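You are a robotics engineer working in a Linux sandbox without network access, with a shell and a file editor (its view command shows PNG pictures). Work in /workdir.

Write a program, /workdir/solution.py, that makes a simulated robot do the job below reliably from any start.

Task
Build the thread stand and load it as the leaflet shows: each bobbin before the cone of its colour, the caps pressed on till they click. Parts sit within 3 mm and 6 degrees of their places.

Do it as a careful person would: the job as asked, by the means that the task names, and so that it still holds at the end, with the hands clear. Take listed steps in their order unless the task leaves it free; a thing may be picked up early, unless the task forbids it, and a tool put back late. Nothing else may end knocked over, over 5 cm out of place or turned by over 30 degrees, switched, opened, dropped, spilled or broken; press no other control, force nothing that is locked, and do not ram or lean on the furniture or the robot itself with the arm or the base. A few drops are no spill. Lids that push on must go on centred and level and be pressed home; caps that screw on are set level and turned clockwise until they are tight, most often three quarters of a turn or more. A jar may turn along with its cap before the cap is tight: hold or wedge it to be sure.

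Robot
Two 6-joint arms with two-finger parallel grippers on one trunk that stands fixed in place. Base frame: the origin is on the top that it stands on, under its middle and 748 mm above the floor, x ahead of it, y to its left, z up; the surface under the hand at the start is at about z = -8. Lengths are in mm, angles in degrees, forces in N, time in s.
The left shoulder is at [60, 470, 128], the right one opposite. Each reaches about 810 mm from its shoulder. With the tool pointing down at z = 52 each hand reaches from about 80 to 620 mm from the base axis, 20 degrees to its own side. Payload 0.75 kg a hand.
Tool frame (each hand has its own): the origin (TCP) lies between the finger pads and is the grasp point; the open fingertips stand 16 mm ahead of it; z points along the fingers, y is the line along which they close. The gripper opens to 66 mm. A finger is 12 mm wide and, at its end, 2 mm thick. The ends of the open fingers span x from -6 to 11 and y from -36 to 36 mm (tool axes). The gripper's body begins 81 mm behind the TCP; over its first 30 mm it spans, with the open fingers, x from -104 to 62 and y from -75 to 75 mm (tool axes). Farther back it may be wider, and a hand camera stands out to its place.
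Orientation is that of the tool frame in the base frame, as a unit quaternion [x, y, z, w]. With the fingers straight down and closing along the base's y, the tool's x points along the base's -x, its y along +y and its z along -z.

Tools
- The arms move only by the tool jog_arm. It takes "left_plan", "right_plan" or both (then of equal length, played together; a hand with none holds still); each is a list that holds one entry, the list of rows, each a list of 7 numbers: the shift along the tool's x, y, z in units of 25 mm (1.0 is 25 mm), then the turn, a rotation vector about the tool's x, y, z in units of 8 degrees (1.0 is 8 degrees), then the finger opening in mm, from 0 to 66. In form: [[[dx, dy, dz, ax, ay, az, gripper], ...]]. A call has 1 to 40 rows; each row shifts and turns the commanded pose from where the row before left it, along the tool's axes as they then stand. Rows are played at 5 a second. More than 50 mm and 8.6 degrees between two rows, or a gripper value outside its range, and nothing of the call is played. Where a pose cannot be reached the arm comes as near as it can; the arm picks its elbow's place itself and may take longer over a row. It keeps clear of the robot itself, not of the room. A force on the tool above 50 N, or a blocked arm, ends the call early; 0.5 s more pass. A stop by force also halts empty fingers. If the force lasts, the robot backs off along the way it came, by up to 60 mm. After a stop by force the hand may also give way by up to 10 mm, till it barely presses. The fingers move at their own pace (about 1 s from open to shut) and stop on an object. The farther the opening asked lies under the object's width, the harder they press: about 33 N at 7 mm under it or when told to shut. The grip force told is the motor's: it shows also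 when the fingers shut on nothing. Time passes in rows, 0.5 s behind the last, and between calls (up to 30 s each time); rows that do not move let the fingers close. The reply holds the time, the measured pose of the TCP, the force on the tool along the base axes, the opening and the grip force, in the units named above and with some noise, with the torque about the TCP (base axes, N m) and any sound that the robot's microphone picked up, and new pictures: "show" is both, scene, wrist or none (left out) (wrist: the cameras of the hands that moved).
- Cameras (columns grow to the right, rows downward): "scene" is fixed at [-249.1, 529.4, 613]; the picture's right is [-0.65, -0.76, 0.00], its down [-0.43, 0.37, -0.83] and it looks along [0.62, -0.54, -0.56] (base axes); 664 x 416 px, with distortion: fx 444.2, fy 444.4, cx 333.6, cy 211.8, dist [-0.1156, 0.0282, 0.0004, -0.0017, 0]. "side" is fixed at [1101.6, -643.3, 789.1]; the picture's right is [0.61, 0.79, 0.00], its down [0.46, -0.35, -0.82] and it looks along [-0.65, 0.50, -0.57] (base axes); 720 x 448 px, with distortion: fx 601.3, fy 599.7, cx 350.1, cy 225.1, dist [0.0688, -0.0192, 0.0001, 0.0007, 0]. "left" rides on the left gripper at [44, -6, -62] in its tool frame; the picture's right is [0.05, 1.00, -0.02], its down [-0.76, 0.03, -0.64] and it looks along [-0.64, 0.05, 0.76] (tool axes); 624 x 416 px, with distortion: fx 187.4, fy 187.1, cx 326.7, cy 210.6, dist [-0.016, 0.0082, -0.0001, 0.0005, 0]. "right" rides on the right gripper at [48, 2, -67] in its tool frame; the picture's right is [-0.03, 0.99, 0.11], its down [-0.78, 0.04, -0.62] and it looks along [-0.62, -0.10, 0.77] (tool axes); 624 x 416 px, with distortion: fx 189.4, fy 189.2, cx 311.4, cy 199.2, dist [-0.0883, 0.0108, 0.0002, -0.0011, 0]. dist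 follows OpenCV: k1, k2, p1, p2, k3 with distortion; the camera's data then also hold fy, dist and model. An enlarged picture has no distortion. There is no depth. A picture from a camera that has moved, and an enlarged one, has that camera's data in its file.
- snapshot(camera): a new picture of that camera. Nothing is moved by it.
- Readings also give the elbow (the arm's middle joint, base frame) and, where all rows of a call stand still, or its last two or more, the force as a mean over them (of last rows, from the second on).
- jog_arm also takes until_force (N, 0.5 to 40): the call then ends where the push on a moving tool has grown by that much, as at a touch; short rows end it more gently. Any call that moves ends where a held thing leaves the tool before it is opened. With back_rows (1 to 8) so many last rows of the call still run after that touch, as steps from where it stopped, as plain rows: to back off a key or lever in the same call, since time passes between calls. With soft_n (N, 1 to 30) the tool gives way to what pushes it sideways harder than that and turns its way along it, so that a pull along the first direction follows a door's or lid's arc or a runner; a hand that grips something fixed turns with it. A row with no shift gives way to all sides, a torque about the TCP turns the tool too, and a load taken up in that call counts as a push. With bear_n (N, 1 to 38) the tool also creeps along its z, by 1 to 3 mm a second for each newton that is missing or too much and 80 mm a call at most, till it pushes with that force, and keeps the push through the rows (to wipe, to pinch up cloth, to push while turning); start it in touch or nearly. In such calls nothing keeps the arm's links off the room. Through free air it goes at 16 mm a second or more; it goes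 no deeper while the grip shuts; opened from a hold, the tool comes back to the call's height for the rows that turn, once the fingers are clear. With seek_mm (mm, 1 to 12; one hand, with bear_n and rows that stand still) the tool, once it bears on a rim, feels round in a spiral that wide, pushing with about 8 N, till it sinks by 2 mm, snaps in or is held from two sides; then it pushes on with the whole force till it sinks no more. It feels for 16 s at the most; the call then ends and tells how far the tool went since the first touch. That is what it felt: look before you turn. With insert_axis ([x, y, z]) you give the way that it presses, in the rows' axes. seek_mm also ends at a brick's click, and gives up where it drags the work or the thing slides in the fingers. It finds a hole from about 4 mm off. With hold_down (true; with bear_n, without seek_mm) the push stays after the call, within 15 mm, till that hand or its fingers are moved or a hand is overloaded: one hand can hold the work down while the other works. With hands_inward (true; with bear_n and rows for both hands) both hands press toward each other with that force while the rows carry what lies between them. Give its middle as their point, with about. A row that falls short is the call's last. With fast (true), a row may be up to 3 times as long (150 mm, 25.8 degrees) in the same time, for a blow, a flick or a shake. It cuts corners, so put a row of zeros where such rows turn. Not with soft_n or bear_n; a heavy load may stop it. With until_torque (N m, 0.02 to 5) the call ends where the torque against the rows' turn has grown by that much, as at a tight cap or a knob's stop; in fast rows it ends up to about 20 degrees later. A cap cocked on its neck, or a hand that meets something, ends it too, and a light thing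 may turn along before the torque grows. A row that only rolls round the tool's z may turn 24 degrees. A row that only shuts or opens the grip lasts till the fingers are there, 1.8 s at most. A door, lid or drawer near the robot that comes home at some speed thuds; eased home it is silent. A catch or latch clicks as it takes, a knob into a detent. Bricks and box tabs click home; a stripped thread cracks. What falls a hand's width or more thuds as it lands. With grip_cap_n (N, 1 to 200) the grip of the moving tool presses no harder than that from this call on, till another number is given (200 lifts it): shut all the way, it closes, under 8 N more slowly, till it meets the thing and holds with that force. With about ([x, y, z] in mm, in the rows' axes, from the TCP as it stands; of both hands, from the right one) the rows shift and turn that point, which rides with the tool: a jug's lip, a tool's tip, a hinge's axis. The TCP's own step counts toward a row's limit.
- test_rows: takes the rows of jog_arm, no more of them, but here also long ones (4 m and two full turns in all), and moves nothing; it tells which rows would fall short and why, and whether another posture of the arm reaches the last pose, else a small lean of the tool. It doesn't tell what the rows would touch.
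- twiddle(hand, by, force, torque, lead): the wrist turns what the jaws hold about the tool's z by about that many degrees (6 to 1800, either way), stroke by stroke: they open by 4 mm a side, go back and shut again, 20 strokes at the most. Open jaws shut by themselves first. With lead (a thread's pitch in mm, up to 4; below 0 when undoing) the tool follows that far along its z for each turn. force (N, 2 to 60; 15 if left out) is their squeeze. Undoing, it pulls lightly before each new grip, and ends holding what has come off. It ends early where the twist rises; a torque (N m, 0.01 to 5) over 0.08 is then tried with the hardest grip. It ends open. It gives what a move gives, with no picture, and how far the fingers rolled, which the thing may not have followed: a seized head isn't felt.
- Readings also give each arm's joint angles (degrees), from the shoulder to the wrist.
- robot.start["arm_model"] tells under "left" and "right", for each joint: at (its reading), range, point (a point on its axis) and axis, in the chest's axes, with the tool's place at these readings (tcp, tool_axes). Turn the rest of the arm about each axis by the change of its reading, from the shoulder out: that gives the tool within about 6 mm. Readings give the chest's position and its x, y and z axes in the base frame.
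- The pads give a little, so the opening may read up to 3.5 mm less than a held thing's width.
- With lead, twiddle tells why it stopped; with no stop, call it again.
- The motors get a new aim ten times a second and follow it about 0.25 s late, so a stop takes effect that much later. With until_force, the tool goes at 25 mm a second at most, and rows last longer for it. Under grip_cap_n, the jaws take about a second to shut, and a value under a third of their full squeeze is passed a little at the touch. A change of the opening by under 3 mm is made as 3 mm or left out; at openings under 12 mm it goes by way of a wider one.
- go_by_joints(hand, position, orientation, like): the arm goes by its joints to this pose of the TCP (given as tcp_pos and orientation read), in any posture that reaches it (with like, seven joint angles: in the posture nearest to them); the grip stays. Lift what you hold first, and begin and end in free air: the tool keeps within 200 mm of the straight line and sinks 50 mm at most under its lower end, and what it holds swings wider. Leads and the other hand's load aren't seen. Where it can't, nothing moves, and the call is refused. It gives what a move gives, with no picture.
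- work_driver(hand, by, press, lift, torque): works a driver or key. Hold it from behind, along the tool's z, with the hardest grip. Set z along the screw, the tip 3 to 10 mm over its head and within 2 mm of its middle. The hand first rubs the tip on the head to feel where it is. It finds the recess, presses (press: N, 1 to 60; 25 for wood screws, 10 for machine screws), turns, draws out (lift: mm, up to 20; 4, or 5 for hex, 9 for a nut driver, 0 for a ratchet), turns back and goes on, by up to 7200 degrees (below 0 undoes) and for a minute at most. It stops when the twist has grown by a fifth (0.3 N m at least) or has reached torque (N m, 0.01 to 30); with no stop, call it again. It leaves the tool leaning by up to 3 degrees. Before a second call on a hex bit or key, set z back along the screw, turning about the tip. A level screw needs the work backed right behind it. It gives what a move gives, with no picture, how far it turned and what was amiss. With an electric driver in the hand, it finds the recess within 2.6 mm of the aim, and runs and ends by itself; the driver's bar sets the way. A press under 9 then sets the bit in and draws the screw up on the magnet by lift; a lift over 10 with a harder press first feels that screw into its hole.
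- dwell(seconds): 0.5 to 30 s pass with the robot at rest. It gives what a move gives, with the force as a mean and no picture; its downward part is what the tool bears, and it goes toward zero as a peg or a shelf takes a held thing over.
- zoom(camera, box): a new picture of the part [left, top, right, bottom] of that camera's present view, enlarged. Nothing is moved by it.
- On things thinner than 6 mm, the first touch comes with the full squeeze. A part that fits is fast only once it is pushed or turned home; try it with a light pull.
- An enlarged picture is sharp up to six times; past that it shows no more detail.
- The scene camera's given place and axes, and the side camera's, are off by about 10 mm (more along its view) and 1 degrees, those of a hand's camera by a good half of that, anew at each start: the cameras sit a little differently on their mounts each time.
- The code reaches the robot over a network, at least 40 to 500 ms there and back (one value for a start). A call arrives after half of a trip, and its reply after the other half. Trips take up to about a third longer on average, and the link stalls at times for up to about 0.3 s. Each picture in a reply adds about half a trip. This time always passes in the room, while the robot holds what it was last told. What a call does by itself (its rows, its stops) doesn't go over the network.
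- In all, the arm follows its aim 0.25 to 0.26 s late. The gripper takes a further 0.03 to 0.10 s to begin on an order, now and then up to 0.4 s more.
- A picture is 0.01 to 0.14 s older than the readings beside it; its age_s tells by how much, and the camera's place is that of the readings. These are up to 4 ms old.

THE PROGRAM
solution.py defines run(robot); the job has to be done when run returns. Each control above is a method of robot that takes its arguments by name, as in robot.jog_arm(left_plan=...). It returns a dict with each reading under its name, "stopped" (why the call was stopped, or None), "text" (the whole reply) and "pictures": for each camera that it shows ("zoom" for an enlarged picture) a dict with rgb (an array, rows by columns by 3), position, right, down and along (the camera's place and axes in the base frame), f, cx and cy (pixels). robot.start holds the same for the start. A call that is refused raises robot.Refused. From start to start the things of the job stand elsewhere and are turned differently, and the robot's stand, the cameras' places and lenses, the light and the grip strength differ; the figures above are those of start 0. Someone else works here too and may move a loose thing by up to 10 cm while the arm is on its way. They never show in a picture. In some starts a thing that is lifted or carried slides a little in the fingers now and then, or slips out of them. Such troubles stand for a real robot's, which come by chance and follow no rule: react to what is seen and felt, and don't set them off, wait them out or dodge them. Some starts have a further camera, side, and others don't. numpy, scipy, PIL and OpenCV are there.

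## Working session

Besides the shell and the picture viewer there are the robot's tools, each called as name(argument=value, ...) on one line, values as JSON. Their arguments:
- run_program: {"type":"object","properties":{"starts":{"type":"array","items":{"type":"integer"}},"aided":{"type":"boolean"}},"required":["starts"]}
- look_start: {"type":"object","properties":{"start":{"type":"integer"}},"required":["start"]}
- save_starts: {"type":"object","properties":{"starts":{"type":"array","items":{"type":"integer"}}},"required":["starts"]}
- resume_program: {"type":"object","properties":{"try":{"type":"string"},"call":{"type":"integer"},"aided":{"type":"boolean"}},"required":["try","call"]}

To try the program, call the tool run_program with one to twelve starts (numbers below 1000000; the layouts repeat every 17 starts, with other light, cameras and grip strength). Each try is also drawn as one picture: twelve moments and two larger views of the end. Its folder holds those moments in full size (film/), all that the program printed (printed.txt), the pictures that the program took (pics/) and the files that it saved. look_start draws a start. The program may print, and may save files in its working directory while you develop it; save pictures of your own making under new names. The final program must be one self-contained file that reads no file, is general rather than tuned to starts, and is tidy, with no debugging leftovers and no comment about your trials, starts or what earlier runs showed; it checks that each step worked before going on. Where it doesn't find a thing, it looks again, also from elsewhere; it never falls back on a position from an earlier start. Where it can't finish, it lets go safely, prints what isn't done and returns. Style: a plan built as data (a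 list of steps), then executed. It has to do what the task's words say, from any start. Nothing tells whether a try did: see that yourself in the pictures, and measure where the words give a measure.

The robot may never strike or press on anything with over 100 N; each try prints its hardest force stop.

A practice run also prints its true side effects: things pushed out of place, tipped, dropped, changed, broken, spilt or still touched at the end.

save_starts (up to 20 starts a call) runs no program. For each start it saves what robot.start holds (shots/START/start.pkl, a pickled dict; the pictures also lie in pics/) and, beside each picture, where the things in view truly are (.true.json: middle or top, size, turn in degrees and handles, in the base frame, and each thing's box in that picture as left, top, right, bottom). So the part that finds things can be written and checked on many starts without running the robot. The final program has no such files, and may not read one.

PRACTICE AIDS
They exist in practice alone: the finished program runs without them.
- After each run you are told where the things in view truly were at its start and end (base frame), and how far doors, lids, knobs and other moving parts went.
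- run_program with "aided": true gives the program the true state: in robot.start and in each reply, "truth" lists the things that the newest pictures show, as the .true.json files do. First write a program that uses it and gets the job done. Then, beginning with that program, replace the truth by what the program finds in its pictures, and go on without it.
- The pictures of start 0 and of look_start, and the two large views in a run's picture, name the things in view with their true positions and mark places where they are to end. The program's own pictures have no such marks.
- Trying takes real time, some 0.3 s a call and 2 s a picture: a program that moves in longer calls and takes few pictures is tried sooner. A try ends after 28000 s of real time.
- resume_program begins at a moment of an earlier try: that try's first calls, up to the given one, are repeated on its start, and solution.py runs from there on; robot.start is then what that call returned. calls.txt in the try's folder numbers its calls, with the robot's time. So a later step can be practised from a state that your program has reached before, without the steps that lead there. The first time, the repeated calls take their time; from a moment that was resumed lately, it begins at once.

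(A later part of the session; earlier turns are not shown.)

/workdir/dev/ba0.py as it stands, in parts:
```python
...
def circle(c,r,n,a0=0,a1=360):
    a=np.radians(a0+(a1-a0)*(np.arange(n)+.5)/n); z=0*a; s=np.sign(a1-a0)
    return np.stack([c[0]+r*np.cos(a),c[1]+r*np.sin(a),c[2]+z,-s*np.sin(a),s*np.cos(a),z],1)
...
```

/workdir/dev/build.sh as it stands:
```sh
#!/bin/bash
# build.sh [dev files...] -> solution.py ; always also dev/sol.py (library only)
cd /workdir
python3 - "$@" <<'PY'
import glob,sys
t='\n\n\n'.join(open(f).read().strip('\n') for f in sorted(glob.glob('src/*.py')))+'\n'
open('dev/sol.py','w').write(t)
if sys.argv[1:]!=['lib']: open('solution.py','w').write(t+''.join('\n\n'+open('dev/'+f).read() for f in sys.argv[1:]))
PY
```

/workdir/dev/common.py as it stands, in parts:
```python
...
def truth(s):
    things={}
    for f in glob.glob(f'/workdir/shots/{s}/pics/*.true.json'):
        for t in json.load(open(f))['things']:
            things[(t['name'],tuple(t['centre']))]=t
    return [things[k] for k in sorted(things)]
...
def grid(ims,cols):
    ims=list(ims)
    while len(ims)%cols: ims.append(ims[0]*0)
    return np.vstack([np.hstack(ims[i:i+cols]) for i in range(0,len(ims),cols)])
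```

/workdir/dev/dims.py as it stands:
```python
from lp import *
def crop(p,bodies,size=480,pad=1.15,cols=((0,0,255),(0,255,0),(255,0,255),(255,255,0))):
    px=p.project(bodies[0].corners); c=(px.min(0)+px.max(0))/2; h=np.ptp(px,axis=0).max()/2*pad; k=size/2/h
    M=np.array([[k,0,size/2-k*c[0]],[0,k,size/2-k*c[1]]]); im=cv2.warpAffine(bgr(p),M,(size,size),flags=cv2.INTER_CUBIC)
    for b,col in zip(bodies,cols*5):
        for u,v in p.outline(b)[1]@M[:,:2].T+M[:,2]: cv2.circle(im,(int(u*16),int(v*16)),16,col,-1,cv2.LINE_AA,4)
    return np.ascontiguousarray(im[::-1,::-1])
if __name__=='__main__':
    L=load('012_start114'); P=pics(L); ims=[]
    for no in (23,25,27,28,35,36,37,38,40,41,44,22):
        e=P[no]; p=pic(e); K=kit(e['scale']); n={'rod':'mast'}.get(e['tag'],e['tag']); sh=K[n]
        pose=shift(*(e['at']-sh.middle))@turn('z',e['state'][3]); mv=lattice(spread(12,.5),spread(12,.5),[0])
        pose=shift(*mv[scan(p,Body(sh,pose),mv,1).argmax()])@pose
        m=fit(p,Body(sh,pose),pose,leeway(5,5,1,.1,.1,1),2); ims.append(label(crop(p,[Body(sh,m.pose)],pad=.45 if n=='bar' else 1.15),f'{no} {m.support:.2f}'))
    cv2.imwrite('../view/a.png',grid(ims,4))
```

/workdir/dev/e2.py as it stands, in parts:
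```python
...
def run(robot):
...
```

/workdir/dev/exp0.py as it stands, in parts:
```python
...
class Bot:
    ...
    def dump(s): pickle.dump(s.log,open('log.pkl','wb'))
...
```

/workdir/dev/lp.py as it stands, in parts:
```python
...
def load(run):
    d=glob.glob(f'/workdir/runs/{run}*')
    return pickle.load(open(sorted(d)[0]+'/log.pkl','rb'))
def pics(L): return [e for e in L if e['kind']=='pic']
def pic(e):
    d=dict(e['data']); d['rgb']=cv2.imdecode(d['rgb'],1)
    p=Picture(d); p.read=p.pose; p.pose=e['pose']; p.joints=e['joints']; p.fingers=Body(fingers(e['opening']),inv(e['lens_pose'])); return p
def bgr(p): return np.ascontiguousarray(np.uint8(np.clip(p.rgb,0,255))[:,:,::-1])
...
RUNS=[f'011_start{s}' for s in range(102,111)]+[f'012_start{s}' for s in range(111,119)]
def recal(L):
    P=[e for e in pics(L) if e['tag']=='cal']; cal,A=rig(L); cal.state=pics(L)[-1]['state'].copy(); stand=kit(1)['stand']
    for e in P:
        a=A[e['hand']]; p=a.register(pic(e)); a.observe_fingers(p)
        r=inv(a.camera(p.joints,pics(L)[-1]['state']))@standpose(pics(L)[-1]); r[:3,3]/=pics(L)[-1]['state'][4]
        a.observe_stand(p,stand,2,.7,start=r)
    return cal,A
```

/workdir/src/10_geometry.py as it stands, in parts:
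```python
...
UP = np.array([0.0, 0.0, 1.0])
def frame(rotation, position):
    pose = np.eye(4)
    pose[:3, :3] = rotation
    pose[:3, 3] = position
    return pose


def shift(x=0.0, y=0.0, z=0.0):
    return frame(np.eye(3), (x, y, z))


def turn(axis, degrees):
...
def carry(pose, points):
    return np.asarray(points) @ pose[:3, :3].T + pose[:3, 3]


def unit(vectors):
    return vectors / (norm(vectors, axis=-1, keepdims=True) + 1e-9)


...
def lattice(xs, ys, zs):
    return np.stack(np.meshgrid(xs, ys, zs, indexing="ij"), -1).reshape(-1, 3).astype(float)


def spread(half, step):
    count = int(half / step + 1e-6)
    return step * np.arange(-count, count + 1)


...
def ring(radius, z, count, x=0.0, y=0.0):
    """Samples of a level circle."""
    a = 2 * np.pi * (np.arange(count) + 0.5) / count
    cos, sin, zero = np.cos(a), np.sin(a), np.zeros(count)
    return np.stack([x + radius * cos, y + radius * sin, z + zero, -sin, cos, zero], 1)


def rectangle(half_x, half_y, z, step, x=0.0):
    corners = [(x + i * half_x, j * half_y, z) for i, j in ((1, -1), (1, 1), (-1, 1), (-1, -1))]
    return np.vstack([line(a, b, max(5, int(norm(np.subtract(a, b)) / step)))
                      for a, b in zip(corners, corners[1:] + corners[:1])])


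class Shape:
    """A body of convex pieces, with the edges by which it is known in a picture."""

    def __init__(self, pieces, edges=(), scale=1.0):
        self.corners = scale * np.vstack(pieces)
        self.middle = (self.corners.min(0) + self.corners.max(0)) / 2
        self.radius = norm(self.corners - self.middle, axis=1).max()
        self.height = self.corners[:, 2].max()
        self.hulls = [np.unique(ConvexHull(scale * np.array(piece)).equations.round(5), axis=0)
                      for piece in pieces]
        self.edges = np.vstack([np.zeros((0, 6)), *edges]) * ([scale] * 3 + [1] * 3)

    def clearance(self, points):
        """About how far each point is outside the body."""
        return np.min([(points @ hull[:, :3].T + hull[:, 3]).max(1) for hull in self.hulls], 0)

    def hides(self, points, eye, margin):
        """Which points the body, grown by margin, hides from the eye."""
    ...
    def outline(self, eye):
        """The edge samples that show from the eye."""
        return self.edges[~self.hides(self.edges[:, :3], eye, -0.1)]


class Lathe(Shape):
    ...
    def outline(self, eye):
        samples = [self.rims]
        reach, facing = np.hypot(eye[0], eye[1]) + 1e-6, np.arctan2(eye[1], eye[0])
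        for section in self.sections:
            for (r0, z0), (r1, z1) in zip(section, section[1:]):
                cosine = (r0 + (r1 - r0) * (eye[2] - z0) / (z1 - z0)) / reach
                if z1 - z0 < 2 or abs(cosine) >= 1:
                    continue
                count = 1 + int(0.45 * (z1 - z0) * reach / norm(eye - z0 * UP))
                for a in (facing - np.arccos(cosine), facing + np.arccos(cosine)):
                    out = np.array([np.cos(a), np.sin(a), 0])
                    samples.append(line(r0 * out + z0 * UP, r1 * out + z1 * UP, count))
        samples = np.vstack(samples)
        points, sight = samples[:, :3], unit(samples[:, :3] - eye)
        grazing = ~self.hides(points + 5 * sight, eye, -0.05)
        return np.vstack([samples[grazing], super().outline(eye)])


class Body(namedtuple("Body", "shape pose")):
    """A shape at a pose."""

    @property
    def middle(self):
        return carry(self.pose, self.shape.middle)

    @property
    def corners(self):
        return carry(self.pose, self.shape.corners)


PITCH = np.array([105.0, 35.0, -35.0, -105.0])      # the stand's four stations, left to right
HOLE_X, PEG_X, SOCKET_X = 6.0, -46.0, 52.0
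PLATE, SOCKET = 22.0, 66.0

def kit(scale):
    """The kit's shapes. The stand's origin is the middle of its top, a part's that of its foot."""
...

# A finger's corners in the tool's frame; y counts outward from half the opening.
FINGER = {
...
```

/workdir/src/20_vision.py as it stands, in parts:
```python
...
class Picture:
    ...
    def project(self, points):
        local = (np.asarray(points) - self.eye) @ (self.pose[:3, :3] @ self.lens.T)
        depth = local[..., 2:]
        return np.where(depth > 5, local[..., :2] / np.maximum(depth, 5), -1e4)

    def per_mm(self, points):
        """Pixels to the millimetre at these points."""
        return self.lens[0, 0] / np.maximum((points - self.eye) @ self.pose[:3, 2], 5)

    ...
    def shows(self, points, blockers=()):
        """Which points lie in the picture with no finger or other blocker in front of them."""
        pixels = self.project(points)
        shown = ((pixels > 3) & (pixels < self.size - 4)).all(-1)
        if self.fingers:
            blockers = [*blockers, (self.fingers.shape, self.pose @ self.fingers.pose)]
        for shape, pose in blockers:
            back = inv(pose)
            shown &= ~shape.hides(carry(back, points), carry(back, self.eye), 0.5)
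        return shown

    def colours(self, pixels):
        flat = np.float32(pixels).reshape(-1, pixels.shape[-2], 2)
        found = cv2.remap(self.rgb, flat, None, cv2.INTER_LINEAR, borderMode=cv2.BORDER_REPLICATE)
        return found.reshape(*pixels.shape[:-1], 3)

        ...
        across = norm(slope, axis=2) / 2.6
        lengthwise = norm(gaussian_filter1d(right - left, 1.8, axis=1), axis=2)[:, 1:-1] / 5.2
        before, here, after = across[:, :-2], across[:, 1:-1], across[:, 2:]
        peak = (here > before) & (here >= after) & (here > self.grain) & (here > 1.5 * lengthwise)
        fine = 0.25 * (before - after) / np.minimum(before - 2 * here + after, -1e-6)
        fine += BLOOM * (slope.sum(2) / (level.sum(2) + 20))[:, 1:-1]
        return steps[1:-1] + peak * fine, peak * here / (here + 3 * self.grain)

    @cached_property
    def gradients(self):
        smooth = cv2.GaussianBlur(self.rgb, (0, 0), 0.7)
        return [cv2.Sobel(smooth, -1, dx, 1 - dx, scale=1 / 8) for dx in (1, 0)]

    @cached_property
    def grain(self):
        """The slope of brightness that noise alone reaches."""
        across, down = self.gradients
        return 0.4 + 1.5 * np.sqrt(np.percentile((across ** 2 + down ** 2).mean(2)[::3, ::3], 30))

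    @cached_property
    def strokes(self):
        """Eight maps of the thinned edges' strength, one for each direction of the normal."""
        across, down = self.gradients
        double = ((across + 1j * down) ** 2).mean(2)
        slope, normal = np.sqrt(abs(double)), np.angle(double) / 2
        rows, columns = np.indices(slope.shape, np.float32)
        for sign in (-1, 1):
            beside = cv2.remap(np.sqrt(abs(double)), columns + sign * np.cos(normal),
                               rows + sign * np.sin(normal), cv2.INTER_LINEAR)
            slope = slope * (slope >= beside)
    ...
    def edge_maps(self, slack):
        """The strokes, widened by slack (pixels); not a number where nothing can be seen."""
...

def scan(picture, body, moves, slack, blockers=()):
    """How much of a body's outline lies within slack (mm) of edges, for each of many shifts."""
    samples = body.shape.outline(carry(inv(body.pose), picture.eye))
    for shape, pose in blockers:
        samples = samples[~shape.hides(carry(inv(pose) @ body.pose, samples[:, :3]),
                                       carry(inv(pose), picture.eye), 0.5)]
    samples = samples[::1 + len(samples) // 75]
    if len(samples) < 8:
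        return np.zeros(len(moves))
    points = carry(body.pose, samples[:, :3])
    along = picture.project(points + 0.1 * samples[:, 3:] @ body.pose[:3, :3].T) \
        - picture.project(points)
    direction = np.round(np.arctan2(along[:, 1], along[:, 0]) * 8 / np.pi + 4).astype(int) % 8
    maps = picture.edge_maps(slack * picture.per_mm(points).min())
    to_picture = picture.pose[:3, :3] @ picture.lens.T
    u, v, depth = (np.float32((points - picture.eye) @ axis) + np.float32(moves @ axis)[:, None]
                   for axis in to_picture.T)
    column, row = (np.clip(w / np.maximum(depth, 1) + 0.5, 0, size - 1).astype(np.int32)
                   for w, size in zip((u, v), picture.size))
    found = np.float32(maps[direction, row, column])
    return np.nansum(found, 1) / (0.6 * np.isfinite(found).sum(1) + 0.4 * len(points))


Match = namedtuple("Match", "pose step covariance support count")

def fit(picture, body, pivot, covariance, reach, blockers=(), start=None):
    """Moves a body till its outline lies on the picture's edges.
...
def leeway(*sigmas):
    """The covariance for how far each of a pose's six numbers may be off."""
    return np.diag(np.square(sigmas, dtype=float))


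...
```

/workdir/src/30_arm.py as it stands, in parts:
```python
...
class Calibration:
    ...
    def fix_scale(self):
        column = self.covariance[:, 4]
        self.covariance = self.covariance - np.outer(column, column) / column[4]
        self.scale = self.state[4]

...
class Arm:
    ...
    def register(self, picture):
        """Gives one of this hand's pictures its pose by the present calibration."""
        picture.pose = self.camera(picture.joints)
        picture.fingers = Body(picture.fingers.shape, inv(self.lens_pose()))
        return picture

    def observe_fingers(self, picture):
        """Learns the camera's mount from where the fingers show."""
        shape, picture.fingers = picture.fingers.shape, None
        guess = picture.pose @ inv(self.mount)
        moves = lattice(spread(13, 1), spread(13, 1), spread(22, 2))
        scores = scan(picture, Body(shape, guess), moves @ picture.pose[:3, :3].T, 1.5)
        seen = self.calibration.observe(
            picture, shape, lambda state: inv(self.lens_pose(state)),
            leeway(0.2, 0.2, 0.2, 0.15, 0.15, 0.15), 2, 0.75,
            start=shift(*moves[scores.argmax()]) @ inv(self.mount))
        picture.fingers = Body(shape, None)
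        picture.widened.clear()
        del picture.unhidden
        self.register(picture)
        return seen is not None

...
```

View /workdir/view/a.png

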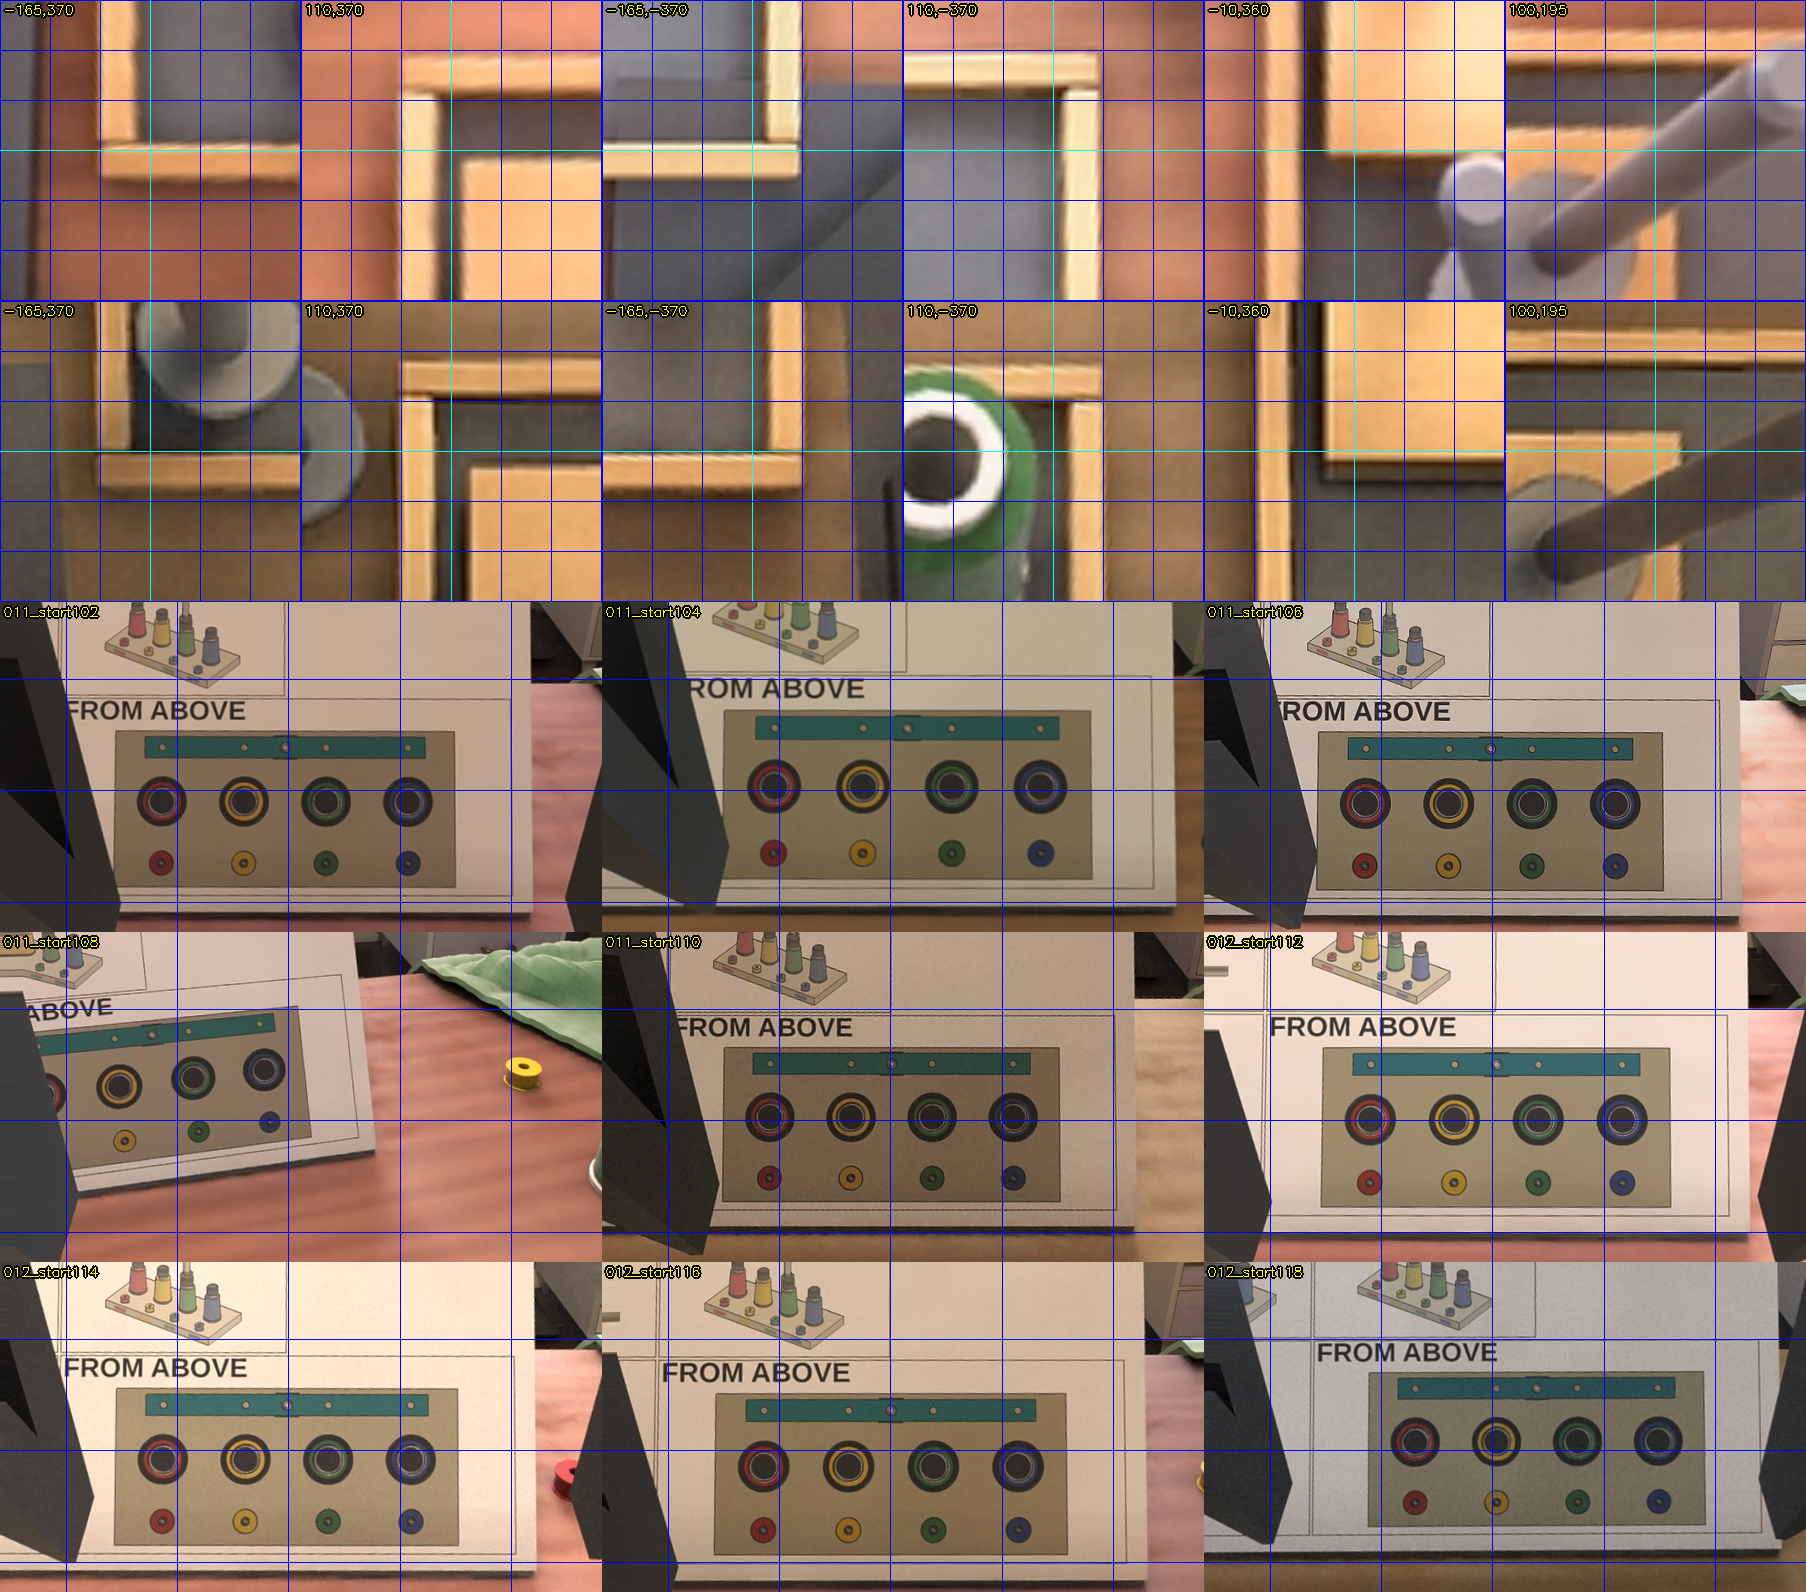

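```bash
cd /workdir && python3 - <<'E'
f='src/10_geometry.py'; t=open(f).read()
t=t.replace('''def rectangle(half_x, half_y, z, step, x=0.0):
    corners = [(x + i * half_x, j * half_y, z) for i, j in ((1, -1), (1, 1), (-1, 1), (-1, -1))]
''','''def rectangle(half_x, half_y, z, step, x=0.0, y=0.0):
    corners = [(x + i * half_x, y + j * half_y, z) for i, j in ((1, -1), (1, 1), (-1, 1), (-1, -1))]
''')
t=t.replace('''    def clearance(self, points):
''','''    @cached_property
    def inside(self):
        """Points that fill the body."""
        step = min(self.radius / 6, 7)
        points = self.middle + lattice(*(spread(half, step) for half in np.ptp(self.corners, axis=0) / 2))
        return points[self.clearance(points) < -0.5]

    @cached_property
    def points(self):
        """Points that stand for the body in checks of clearance."""
        return np.vstack([self.corners, self.inside])

    def clearance(self, points):
''')
t=t.replace('''        return carry(self.pose, self.shape.corners)

''','''        return carry(self.pose, self.shape.corners)

    def clearance(self, points):
        return self.shape.clearance((points - self.pose[:3, 3]) @ self.pose[:3, :3])

''')
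t=t.replace('''        return np.vstack([samples[grazing], super().outline(eye)])
''','''        return np.vstack([samples[grazing], super().outline(eye)])

    @cached_property
    def lying(self):
        """How far the axis leans when the body lies on its side."""
        profile = np.vstack(self.sections)
        hull = profile[ConvexHull(profile).vertices]
        outward, upward = max(np.roll(hull, -1, axis=0) - hull, key=lambda side: side[1])
        return 90 - np.degrees(np.arctan2(outward, upward))
''')
t=t.replace('''    """A body of convex pieces, with the edges by which it is known in a picture."""

''','''    """A body of convex pieces, with the edges by which it is known in a picture."""

    lying = 90.0

''')
t=t.replace('''# A finger's corners''','''TABLE_Z, BLOCK_Z = -28.0, -6.0
DRAWING = turn("y", 28) @ shift(0, -97, 45.5) @ turn("y", -90) @ np.diag([0.52, 0.52, 0.52, 1])


def furnishings(scale):
    """The shapes around the stand, in its frame; the leaflet's origin is its front edge's middle."""
    rims = [lattice(xs, ys, (TABLE_Z, -16.5)) for xs, ys in (
        ((-171, -165), (-380, 380)), ((123, 129), (-380, 380)),
        ((-171, 129), (-380, -374)), ((-171, 129), (374, 380)))]
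    drawn = np.vstack([rectangle(66, 145, 0, 16), rectangle(9, 120, 0, 24, SOCKET_X),
                       *(ring(21, 0, 12, HOLE_X, y) for y in PITCH),
                       *(ring(10.25, 0, 10, PEG_X, y) for y in PITCH)])
    drawn = np.hstack([carry(DRAWING, drawn[:, :3]), unit(drawn[:, 3:] @ DRAWING[:3, :3].T)])
    easel = np.vstack([lattice((0, 195), (-212, 212), [0]), lattice([145], (-212, 212), [272])])
    return {
        "table": Shape([lattice((-500, 450), (-700, 700), (-60, TABLE_Z))], [], scale),
        "tray": Shape([lattice((-171, 129), (-380, 380), (TABLE_Z, -PLATE))], [], scale),
        "rim": Shape(rims, [rectangle(150 - k, 380 - k, -16.5, 12, -21) for k in (0, 6)], scale),
        "block": Shape([lattice((-12, 104), (190, 366), (-PLATE, BLOCK_Z))],
                       [rectangle(58, 88, BLOCK_Z, 6, 46, 278)], scale),
        "leaflet": Shape([easel + [0.3, 0, 0]], [drawn], scale),
    }


# A finger's corners''')
open(f,'w').write(t)

f='src/20_vision.py'; t=open(f).read()
old=t[t.index("        for shape, pose in blockers:\n            back = inv(pose)"):t.index("    def colours")]
t=t.replace(old,'''        return shown & ~self.blocked(points, blockers)

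    def blocked(self, points, blockers):
        hidden, sights = np.zeros(len(points), bool), unit(points - self.eye)
        for shape, pose in blockers:
            towards = carry(pose, shape.middle) - self.eye
            near = towards @ towards - (sights @ towards) ** 2 < shape.radius ** 2
            if near.any():
                back = inv(pose)
                margin = 0.5 if shape.radius < 90 else -1.5     # a base does not hide what is on it
                hidden[near] |= shape.hides(carry(back, points[near]), carry(back, self.eye), margin)
        return hidden

''')
old=t[t.index("def scan("):t.index("Match = namedtuple")]
t=t.replace(old,'''def scan(pictures, body, moves, slack, blockers=()):
    """How much of a body's outline lies within slack (mm) of edges, for each of many shifts."""
    hits, seen = np.zeros(len(moves)), np.zeros(len(moves))
    for picture in pictures:
        samples = body.shape.outline(carry(inv(body.pose), picture.eye))
        samples = samples[~picture.blocked(carry(body.pose, samples[:, :3]), blockers)]
        samples = samples[::1 + len(samples) // 75]
        if len(samples) < 8:
            continue
        points = carry(body.pose, samples[:, :3])
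        along = picture.project(points + 0.1 * samples[:, 3:] @ body.pose[:3, :3].T) \\
            - picture.project(points)
        direction = np.round(np.arctan2(along[:, 1], along[:, 0]) * 8 / np.pi + 4).astype(int) % 8
        maps = picture.edge_maps(min(slack * picture.per_mm(points).min(), 12))
        to_picture = picture.pose[:3, :3] @ picture.lens.T
        u, v, depth = (np.float32((points - picture.eye) @ axis) + np.float32(moves @ axis)[:, None]
                       for axis in to_picture.T)
        column, row = (np.clip(w / np.maximum(depth, 1) + 0.5, 0, size - 1).astype(np.int32)
                       for w, size in zip((u, v), picture.size))
        found = np.float32(maps[direction, row, column])
        hits += np.nansum(found, 1) / len(points)
        seen += np.isfinite(found).mean(1)
    return hits / (seen + 0.5)


''')
open(f,'w').write(t)
f='src/30_arm.py'; t=open(f).read(); t=t.replace("scan(picture, Body","scan([picture], Body"); open(f,'w').write(t)
E
cat > src/40_scene.py <<'E'
# ------------------------------------------------------------------------------------- scene

HUES = {"red": 0, "yellow": 48, "green": 128, "teal": 183, "blue": 225}
COLOURS = ("red", "yellow", "green", "blue")
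STUB = 14.0         # how deep a pin or the mast stands in the block


def paint(pictures, points, blockers=()):
    """The name of the colour that the pictures show at these points."""
    colours = np.vstack([np.ones((1, 3))] + [
        picture.colours(picture.project(points))[picture.shows(points, blockers)] for picture in pictures])
    chroma = colours @ np.exp(2j * np.pi * np.arange(3) / 3) / (colours.max(1) + 15)
    mean = chroma[abs(chroma) >= np.percentile(abs(chroma), 30)].mean()
    if abs(mean) < 0.27:
        return "grey"
    return min(HUES, key=lambda name: abs(mean / abs(mean) - np.exp(1j * np.radians(HUES[name]))))


class Part:
    """One of the kit's parts, with what is known of where it is."""

    def __init__(self, kind, colour, shape):
        self.kind, self.colour, self.shape = kind, colour, shape
        self.pose = None        # None while it is not known
        self.seated = False

    def __str__(self):
        return f"{self.colour} {self.kind}"

    @property
    def body(self):
        return Body(self.shape, self.pose)


Sighting = namedtuple("Sighting", "pose support count")


class Scene:
    """What stands where, as far as the pictures have shown it."""

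    def __init__(self, calibration):
        self.calibration, self.scale = calibration, calibration.scale
        self.shapes = kit(self.scale) | furnishings(self.scale)
        self.home = calibration.stand()
        self.fixtures = {name: Body(self.shapes[name], self.home)
                         for name in ("table", "tray", "rim", "block")}
        self.fixtures["leaflet"] = Body(self.shapes["leaflet"], self.home @ self.scaled(170, 0, TABLE_Z))
        contents = [*itertools.product(("bobbin", "cone"), COLOURS), *[("pin", "grey")] * 4,
                    *[("cap", "grey")] * 4, ("mast", "steel"), ("bar", "teal")]
        self.parts = [Part(kind, colour, self.shapes[kind]) for kind, colour in contents]

    def scaled(self, x, y, z):
        return shift(*self.scale * np.array([x, y, z], float))

    @property
    def stand(self):
        return Body(self.shapes["stand"], self.calibration.stand())

    def blockers(self, without=None):
        """The bodies that can hide something."""
        return [self.stand, self.fixtures["block"], self.fixtures["leaflet"],
                *(part.body for part in self.parts if part.pose is not None and part is not without)]

    def floor(self, places, sunk=0.0):
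        """The height of what is under each place; on the block, less what a thing is sunk by."""
        heights = np.full(len(places), self.fixtures["table"].corners[:, 2].max())
        for name in ("tray", "rim", "block", "stand"):
            body = self.fixtures.get(name, self.stand)
            top = body.corners[:, 2].max()
            over = body.clearance(places * [1, 1, 0] + (top - 1) * UP) < 0
            heights[over] = top - sunk * (name == "block")
        return heights

    def trace(self, name, pictures):
        """Fits a fixture to the pictures."""
        shape, pose = self.fixtures[name]
        sighting = self.examine(Body(shape, pose), pictures, leeway(5, 5, 0.1, 0.01, 0.01, 1), 4, [])
        if sighting.support > 0.6:
            self.fixtures[name] = Body(shape, sighting.pose)

    @staticmethod
    def examine(body, pictures, doubt, reach, blockers):
        """Fits a body to one picture after another; each may be a little off against the others."""
        shape, pose = body
        support = count = 0
        for picture in pictures:
            pivot = shift(*carry(pose, shape.middle))
            match = fit(picture, Body(shape, pose), pivot, doubt, reach, blockers)
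            support, count = support + match.support * match.count, count + match.count
            if match.support > 0.5:
                pose, doubt = match.pose, match.covariance + leeway(0.8, 0.8, 0.4, 0.1, 0.1, 0.1)
        return Sighting(pose, support / (count + 8), count)

    @staticmethod
    def best_views(pictures, place, count):
        """The pictures that show most of the surroundings of a place, the best last."""
        around = place + lattice((-25, 0, 25), (-25, 0, 25), (0, 30))
        merits = [picture.shows(around).mean() * min(picture.per_mm(place), 2.5) for picture in pictures]
        return [pictures[k] for k in np.argsort(merits)[-count:] if merits[k] > 0.12]

    def candidates(self, kind, leans, pictures, tiles):
        """The likeliest poses of a kind of part that rests on one of the tiles at one of the leans."""
        shape, found = self.shapes[kind], []
        offsets = lattice(spread(TILE / 2, 2), spread(TILE / 2, 2), [0]) @ self.home[:3, :3].T
        for tile, lean in itertools.product(tiles, leans):
            round_about = isinstance(shape, Lathe) and lean % 180 == 0
            yaws = [0] if round_about else np.arange(0, 180 if kind == "bar" else 360, 380 / shape.radius)
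            views = self.best_views(pictures, tile, 3 if round_about else 2)
            sunk = STUB * self.scale * (kind in ("pin", "mast") and lean == 0)
            moves = offsets + (self.floor(tile + offsets, sunk) - tile[2])[:, None] * UP
            for yaw in yaws if views else ():
                rest = turn("z", yaw) @ turn("y", lean) @ shift(*-shape.middle)
                pose = shift(*tile - carry(rest, shape.corners)[:, 2].min() * UP) @ rest
                scores = scan(views, Body(shape, pose), moves, 1.3 if round_about else 2)
                for _ in range(3 if round_about else 1):
                    best = scores.argmax()
                    found.append((scores[best], shift(*moves[best]) @ pose))
                    scores[norm(offsets - offsets[best], axis=1) < 12] = 0
        return [pose for score, pose in sorted(found, key=lambda entry: -entry[0])[:40] if score > 0.25]

    def judge(self, kind, pose, pictures):
        """Examines a candidate. Gives the sighting and its colour."""
        shape, blockers = self.shapes[kind], self.blockers()
        views = self.best_views(pictures, carry(pose, shape.middle), 3)
        sighting = self.examine(Body(shape, pose), views, leeway(2, 2, 1.5, 1, 1, 4), 2.5, blockers)
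        if sighting.support > 0.5:
            sighting = self.examine(Body(shape, sighting.pose), views, leeway(2, 2, 1, 1, 1, 2), 1.5, blockers)
        colour = paint(views, carry(sighting.pose, shape.inside), blockers)
        return sighting, "steel" if kind == "mast" else colour

    def find(self, parts, pictures, tiles, tipped=False):
        """Looks for these parts on the tiles, as they should stand or tipped over."""
        sightings = []
        for kind in sorted({part.kind for part in parts if part.pose is None}):
            leans = [self.shapes[kind].lying, 180][:1 + (kind in ("cap", "cone"))] if tipped else [0]
            sightings += [(kind, *self.judge(kind, pose, pictures))
                          for pose in self.candidates(kind, leans, pictures, tiles)]
        for kind, sighting, colour in sorted(sightings, key=lambda entry: -entry[1].support):
            wanted = [part for part in parts if part.pose is None and part.kind == kind]
            filled = carry(sighting.pose, self.shapes[kind].inside)
            if not wanted or sighting.support < 0.5 \
                    or any((body.clearance(filled) < -1).mean() > 0.25 for body in self.blockers()):
                continue
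            sighting, colour = self.judge(kind, sighting.pose, pictures)
            for part in wanted:
                if part.colour == colour and sighting.support > 0.7:
                    part.pose = sighting.pose
                    break

    def tiles(self, xs, ys):
        """The middles of the squares that cover these ranges, given in the tray's frame."""
        spots = lattice(*(np.arange(low + TILE / 2, high + TILE / 2, TILE) for low, high in (xs, ys)), [0])
        places = carry(self.home, spots - PLATE * self.scale * UP)
        return places[self.fixtures["leaflet"].clearance(places + 40 * UP) > -15]


TILE = 60.0
E
dev/build.sh lib; cd dev; cat > t2.py <<'E'
from lp import *
import time
from multiprocessing import Pool
cv2.setNumThreads(1)
KIND={'rod':'mast'}
def setup(run):
    L=load(run); cal,A=recal(L); cal.fix_scale(); sc=Scene(cal)
    P={t:[A[e['hand']].register(pic(e)) for e in pics(L) if e['tag']==t] for t in('cal','survey','leaflet')}
    return L,cal,A,sc,P
def one(run):
    L,cal,A,sc,P=setup(run); t0=time.time(); T=truth(int(run[-3:])%17); b=[t for t in T if 'base' in t['name']][0]
    W=sc.home@inv(shift(*b['centre'][:2],b['centre'][2]-22*sc.scale)@turn('z',b['yaw']+90))
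    pp=P['survey']+P['cal']; log=[]; J=sc.judge
    def judge(kind,pose,pictures):
        r=J(kind,pose,pictures); log.append((kind,*r)); return r
    sc.judge=judge
    for n in('rim','block'): sc.trace(n,P['survey'])
    tiles=np.vstack([sc.tiles((-200,330),(130,520)),sc.tiles((-200,330),(-520,-130))])
    small=[p for p in sc.parts if p.kind!='bar']
    sc.find(small,pp,tiles); t1=time.time(); sc.find(sc.parts[-1:],pp,sc.tiles((-150,-90),(-30,30))); sc.find(small,pp,tiles,True); t2=time.time()
    o=f'{run} {t1-t0:.0f}+{t2-t1:.0f}s missing {[str(p) for p in sc.parts if p.pose is None]}'; worst=[]
    for t in T:
        k=t['name'].split()[-1]; k=KIND.get(k,k)
        if k=='base': continue
        c=carry(W,t['centre']); d=[p.body.middle-c for p in sc.parts if p.pose is not None and p.kind==k and (p.colour in t['name'] or p.colour not in COLOURS)]
        e=min(d,key=norm) if d else np.full(3,99.)
        if norm(e[:2])>7 or abs(e[2])>3: worst.append((t['name'],e.round(1)))
    o+=f' off {worst}\n    '
    for k in('bobbin','cone','pin','cap','mast','bar'):
        mids=np.array([p.body.middle for p in sc.parts if p.pose is not None]); good=[s.support for kk,s,c in log for p in sc.parts if p.pose is s.pose and kk==k]
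        bad=[(s.support,c) for kk,s,c in log if kk==k and norm((mids-carry(s.pose,sc.shapes[k].middle))[:,:2],axis=1).min()>22]
        m=max(bad+[(0,'')]); o+=f'{k} {min(good+[9]):.2f}/{m[0]:.2f}{m[1][:3]}  '
    return o
if __name__=='__main__':
    for o in Pool(2).imap(one,[r for r in RUNS if len(sys.argv)<2 or r[-3:] in sys.argv]): print(o,flush=True)
E
time OMP_NUM_THREADS=1 python3 t2.py
```

```text
011_start102 11+16s missing ['green cone', 'blue cone'] off [('blue thread cone', array([99., 99., 99.])), ('green thread cone', array([99., 99., 99.]))]
    bobbin 0.83/0.45yel  cone 0.80/0.74gre  pin 0.82/0.41yel  cap 0.79/0.54yel  mast 0.83/0.45ste  bar 0.98/0.00  
011_start103 10+22s missing ['blue cone', 'grey cap'] off [('blue thread cone', array([99., 99., 99.]))]
    bobbin 0.82/0.45blu  cone 0.81/0.63yel  pin 0.85/0.38yel  cap 0.84/0.68gre  mast 0.72/0.38ste  bar 0.97/0.00  
011_start104 9+16s missing ['red cone', 'blue cone'] off [('blue thread cone', array([99., 99., 99.])), ('green bobbin', array([ 0.4,  3.5, -3.4])), ('green thread cone', array([ 3. ,  2. , -3.6])), ('red thread cone', array([99., 99., 99.])), ('spool pin', array([-4.4,  0.8, -3.7])), ('spool pin', array([-2.4,  1.5, -4.6]))]
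    bobbin 0.85/0.42gre  cone 0.88/0.70blu  pin 0.71/0.42yel  cap 0.74/0.54yel  mast 0.73/0.44ste  bar 0.97/0.00  
011_start105 10+33s missing ['green cone', 'grey pin', 'grey pin'] off [('blue thread cone', array([ 0.5, -1.3, -4.4])), ('green bobbin', array([ 0.3,  1.3, -3.1])), ('green thread cone', array([99., 99., 99.])), ('spool pin', array([-61.9,  -0.2,   1.2])), ('spool pin', array([-144.5,  -73.5,   45.2]))]
    bobbin 0.85/0.50gre  cone 0.81/0.92gre  pin 0.85/0.92red  cap 0.79/0.53yel  mast 0.77/0.47ste  bar 0.97/0.00  
011_start106 10+17s missing [] off [('green thread cone', array([ 5.5,  0.2, -3.9])), ('spool pin', array([-1.3, -0.1, -3.2]))]
    bobbin 0.82/0.44yel  cone 0.74/0.40gre  pin 0.80/0.58yel  cap 0.84/0.58gre  mast 0.73/0.48ste  bar 0.97/0.00  
011_start107 10+39s missing ['green cone', 'grey pin', 'grey cap'] off [('green thread cone', array([99., 99., 99.])), ('red thread cone', array([-2. ,  2.2, -3.1])), ('spool cap', array([72.9,  5.3,  0.2])), ('spool pin', array([ 16.8, -94.5,   7.9]))]
    bobbin 0.81/0.44gre  cone 0.84/0.85gre  pin 0.85/0.69gre  cap 0.75/0.73gre  mast 0.77/0.46ste  bar 0.97/0.00  
011_start108 9+26s missing ['yellow bobbin', 'blue cone', 'grey cap'] off [('blue thread cone', array([99., 99., 99.])), ('spool cap', array([-30.2,  25.5,  -0.6])), ('yellow bobbin', array([99., 99., 99.]))]
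    bobbin 0.88/0.65yel  cone 0.76/0.91gre  pin 0.77/0.37red  cap 0.77/0.70gre  mast 0.73/0.34ste  bar 0.97/0.00  
011_start109 10+42s missing ['blue cone', 'grey pin', 'grey pin', 'grey pin', 'grey pin', 'grey cap', 'grey cap'] off [('blue bobbin', array([-1. ,  3.2, -3.4])), ('blue thread cone', array([99., 99., 99.])), ('spool pin', array([99., 99., 99.])), ('spool pin', array([99., 99., 99.])), ('spool pin', array([99., 99., 99.])), ('spool pin', array([99., 99., 99.]))]
    bobbin 0.80/0.51red  cone 0.85/0.94gre  pin 9.00/0.93red  cap 0.76/0.89red  mast 0.77/0.38ste  bar 0.98/0.00  
011_start110 11+35s missing ['green cone', 'blue cone', 'grey pin'] off [('blue thread cone', array([99., 99., 99.])), ('green thread cone', array([99., 99., 99.])), ('spool pin', array([ -42. , -170.5,    9.6]))]
    bobbin 0.88/0.45yel  cone 0.93/0.79gre  pin 0.84/0.69gre  cap 0.80/0.58yel  mast 0.71/0.48ste  bar 0.98/0.00  
012_start111 10+32s missing ['green cone', 'grey pin'] off [('green thread cone', array([99., 99., 99.])), ('spool pin', array([   4.7, -184.7,    9. ]))]
    bobbin 0.90/0.46gre  cone 0.95/0.95gre  pin 0.78/0.62gre  cap 0.72/0.58yel  mast 0.73/0.50ste  bar 0.98/0.00  
012_start112 10+22s missing ['red cone', 'green cone', 'grey cap'] off [('blue thread cone', array([ 0.5,  1.5, -4.7])), ('green bobbin', array([-0.5,  3.5, -3.7])), ('green thread cone', array([99., 99., 99.])), ('mast rod', array([-0.8,  1.1, -5.7])), ('red thread cone', array([99., 99., 99.])), ('spool pin', array([-0.5,  1.2, -3.1]))]
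    bobbin 0.83/0.46gre  cone 0.82/0.79gre  pin 0.75/0.43yel  cap 0.78/0.62tea  mast 0.72/0.40ste  bar 0.97/0.00  
012_start113 10+64s missing ['green cone', 'grey pin', 'grey pin', 'grey cap', 'steel mast'] off [('green thread cone', array([99., 99., 99.])), ('mast rod', array([99., 99., 99.])), ('spool pin', array([ -14.4, -151.1,   -0.9])), ('spool pin', array([-89.3, -72.9,  45.1]))]
    bobbin 0.86/0.59yel  cone 0.84/0.82gre  pin 0.87/0.64gre  cap 0.74/0.67gre  mast 9.00/0.67ste  bar 0.97/0.00  
012_start114 10+37s missing ['green cone', 'grey pin'] off [('green thread cone', array([99., 99., 99.])), ('spool pin', array([-133.4, -104.9,   44. ]))]
    bobbin 0.77/0.47tea  cone 0.92/0.83gre  pin 0.87/0.68gre  cap 0.75/0.55yel  mast 0.73/0.43ste  bar 0.97/0.00  
012_start115 11+34s missing ['blue cone', 'grey pin'] off [('blue thread cone', array([99., 99., 99.])), ('spool pin', array([161.9,   2.4,  38. ]))]
    bobbin 0.87/0.49gre  cone 0.84/0.90gre  pin 0.80/0.65gre  cap 0.80/0.56yel  mast 0.81/0.43ste  bar 0.97/0.00  
012_start116 10+38s missing ['green cone', 'grey pin', 'grey cap'] off [('green bobbin', array([ 1.5,  2.2, -3.8])), ('green thread cone', array([99., 99., 99.])), ('spool pin', array([-82.2, -66.1,  45.3]))]
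    bobbin 0.72/0.45gre  cone 0.78/0.82gre  pin 0.87/0.71yel  cap 0.88/0.61gre  mast 0.75/0.43ste  bar 0.97/0.00  
012_start117 9+15s missing ['green cone', 'blue cone'] off [('blue thread cone', array([99., 99., 99.])), ('green thread cone', array([99., 99., 99.])), ('spool pin', array([ 1.4,  1.2, -3.2]))]
    bobbin 0.83/0.49yel  cone 0.94/0.90gre  pin 0.90/0.43yel  cap 0.77/0.54yel  mast 0.76/0.42ste  bar 0.98/0.00  
012_start118 9+36s missing ['red cone', 'green cone', 'grey pin', 'grey cap'] off [('green thread cone', array([99., 99., 99.])), ('red thread cone', array([99., 99., 99.])), ('spool pin', array([ -76.9, -113.7,   43. ]))]
    bobbin 0.81/0.45tea  cone 0.81/0.89gre  pin 0.88/0.64gre  cap 0.82/0.73yel  mast 0.75/0.39ste  bar 0.98/0.00  
real	6m17.532s
user	11m45.771s
sys	0m1.572s
```

```bash
cd /workdir/dev; cat > t3.py <<'E'
from t2 import *
from dims import crop
def truepose(sc,W,t):
    k=t['name'].split()[-1]; k=KIND.get(k,k); sh=sc.shapes.get(k)
    if sh is None: return k,None
    return k,shift(*carry(W,t['centre']))@turn('z',t['yaw']+(90 if k=='bar' else 0))@turn('y',t['tilt'])@shift(*-sh.middle)
def two(run):
    L,cal,A,sc,P=setup(run); T=truth(int(run[-3:])%17); b=[t for t in T if 'base' in t['name']][0]
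    W=sc.home@inv(shift(*b['centre'][:2],b['centre'][2]-22*sc.scale)@turn('z',b['yaw']+90)); pp=P['survey']+P['cal']; out=[]; ims=[]
    tray=carry(sc.home,sc.scale*lattice(np.r_[-160:-70:10,80:120:10],np.r_[-360:361:15],[-22]))
    for t in T:
        k,pose=truepose(sc,W,t)
        if pose is None or t['tilt']>20: continue
        sh=sc.shapes[k]; V=sc.best_views(pp,carry(pose,sh.middle),3); mv=lattice(spread(10,1),spread(10,1),[0])
        pose=shift(*mv[scan(V,Body(sh,pose),mv,1).argmax()])@pose; s,c=sc.judge(k,pose,pp)
        for p in V:
            X=carry(s.pose,sh.inside); ok=p.shows(X,sc.blockers()); 
            if ok.mean()<.7: continue
            col=p.colours(p.project(X))[ok]; w=p.colours(p.project(tray))[p.shows(tray,sc.blockers())]
            out.append((t['name'],np.median(col,0),col,np.median(w,0) if len(w)>20 else None))
    return out,[cv2.resize(bgr(P['survey'][k])[::-1,::-1],(480,320),interpolation=cv2.INTER_AREA) for k in (5,)]
R=Pool(2).map(two,RUNS); pickle.dump([r[0] for r in R],open('col.pkl','wb'))
im=np.full((320,1440,3),255,np.uint8); C={'red':(0,0,255),'yellow':(0,200,200),'green':(0,160,0),'blue':(255,0,0),'spool':(0,0,0),'mast':(200,200,200),'thread':(200,200,0)}
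for r in R:
    for n,med,col,w in r[0]:
        for i,c in enumerate((col,col/w*w.mean() if w is not None else None)):
            if c is None: continue
            ch=c@np.exp(2j*np.pi*np.arange(3)/3)/(c.max(1)+15); m=ch[abs(ch)>=np.percentile(abs(ch),30 if 'spool' in n else 70)].mean()
            cv2.circle(im,(int(240+480*i+m.real*200),int(160-m.imag*200)),2,C[n.split()[0]],-1 if 'cone' in n or 'pin' in n else 1)
for i in range(2):
    for r in(.2,.4): cv2.circle(im,(240+480*i,160),int(r*200),(128,128,128))
ims=[r[1][0] for r in R]+[im[:,:480],im[:,480:960]]
cv2.imwrite('../view/a.png',grid(ims,4))
E
time OMP_NUM_THREADS=1 python3 t3.py
```

```text
real	0m27.451s
user	0m50.611s
sys	0m1.133s
```

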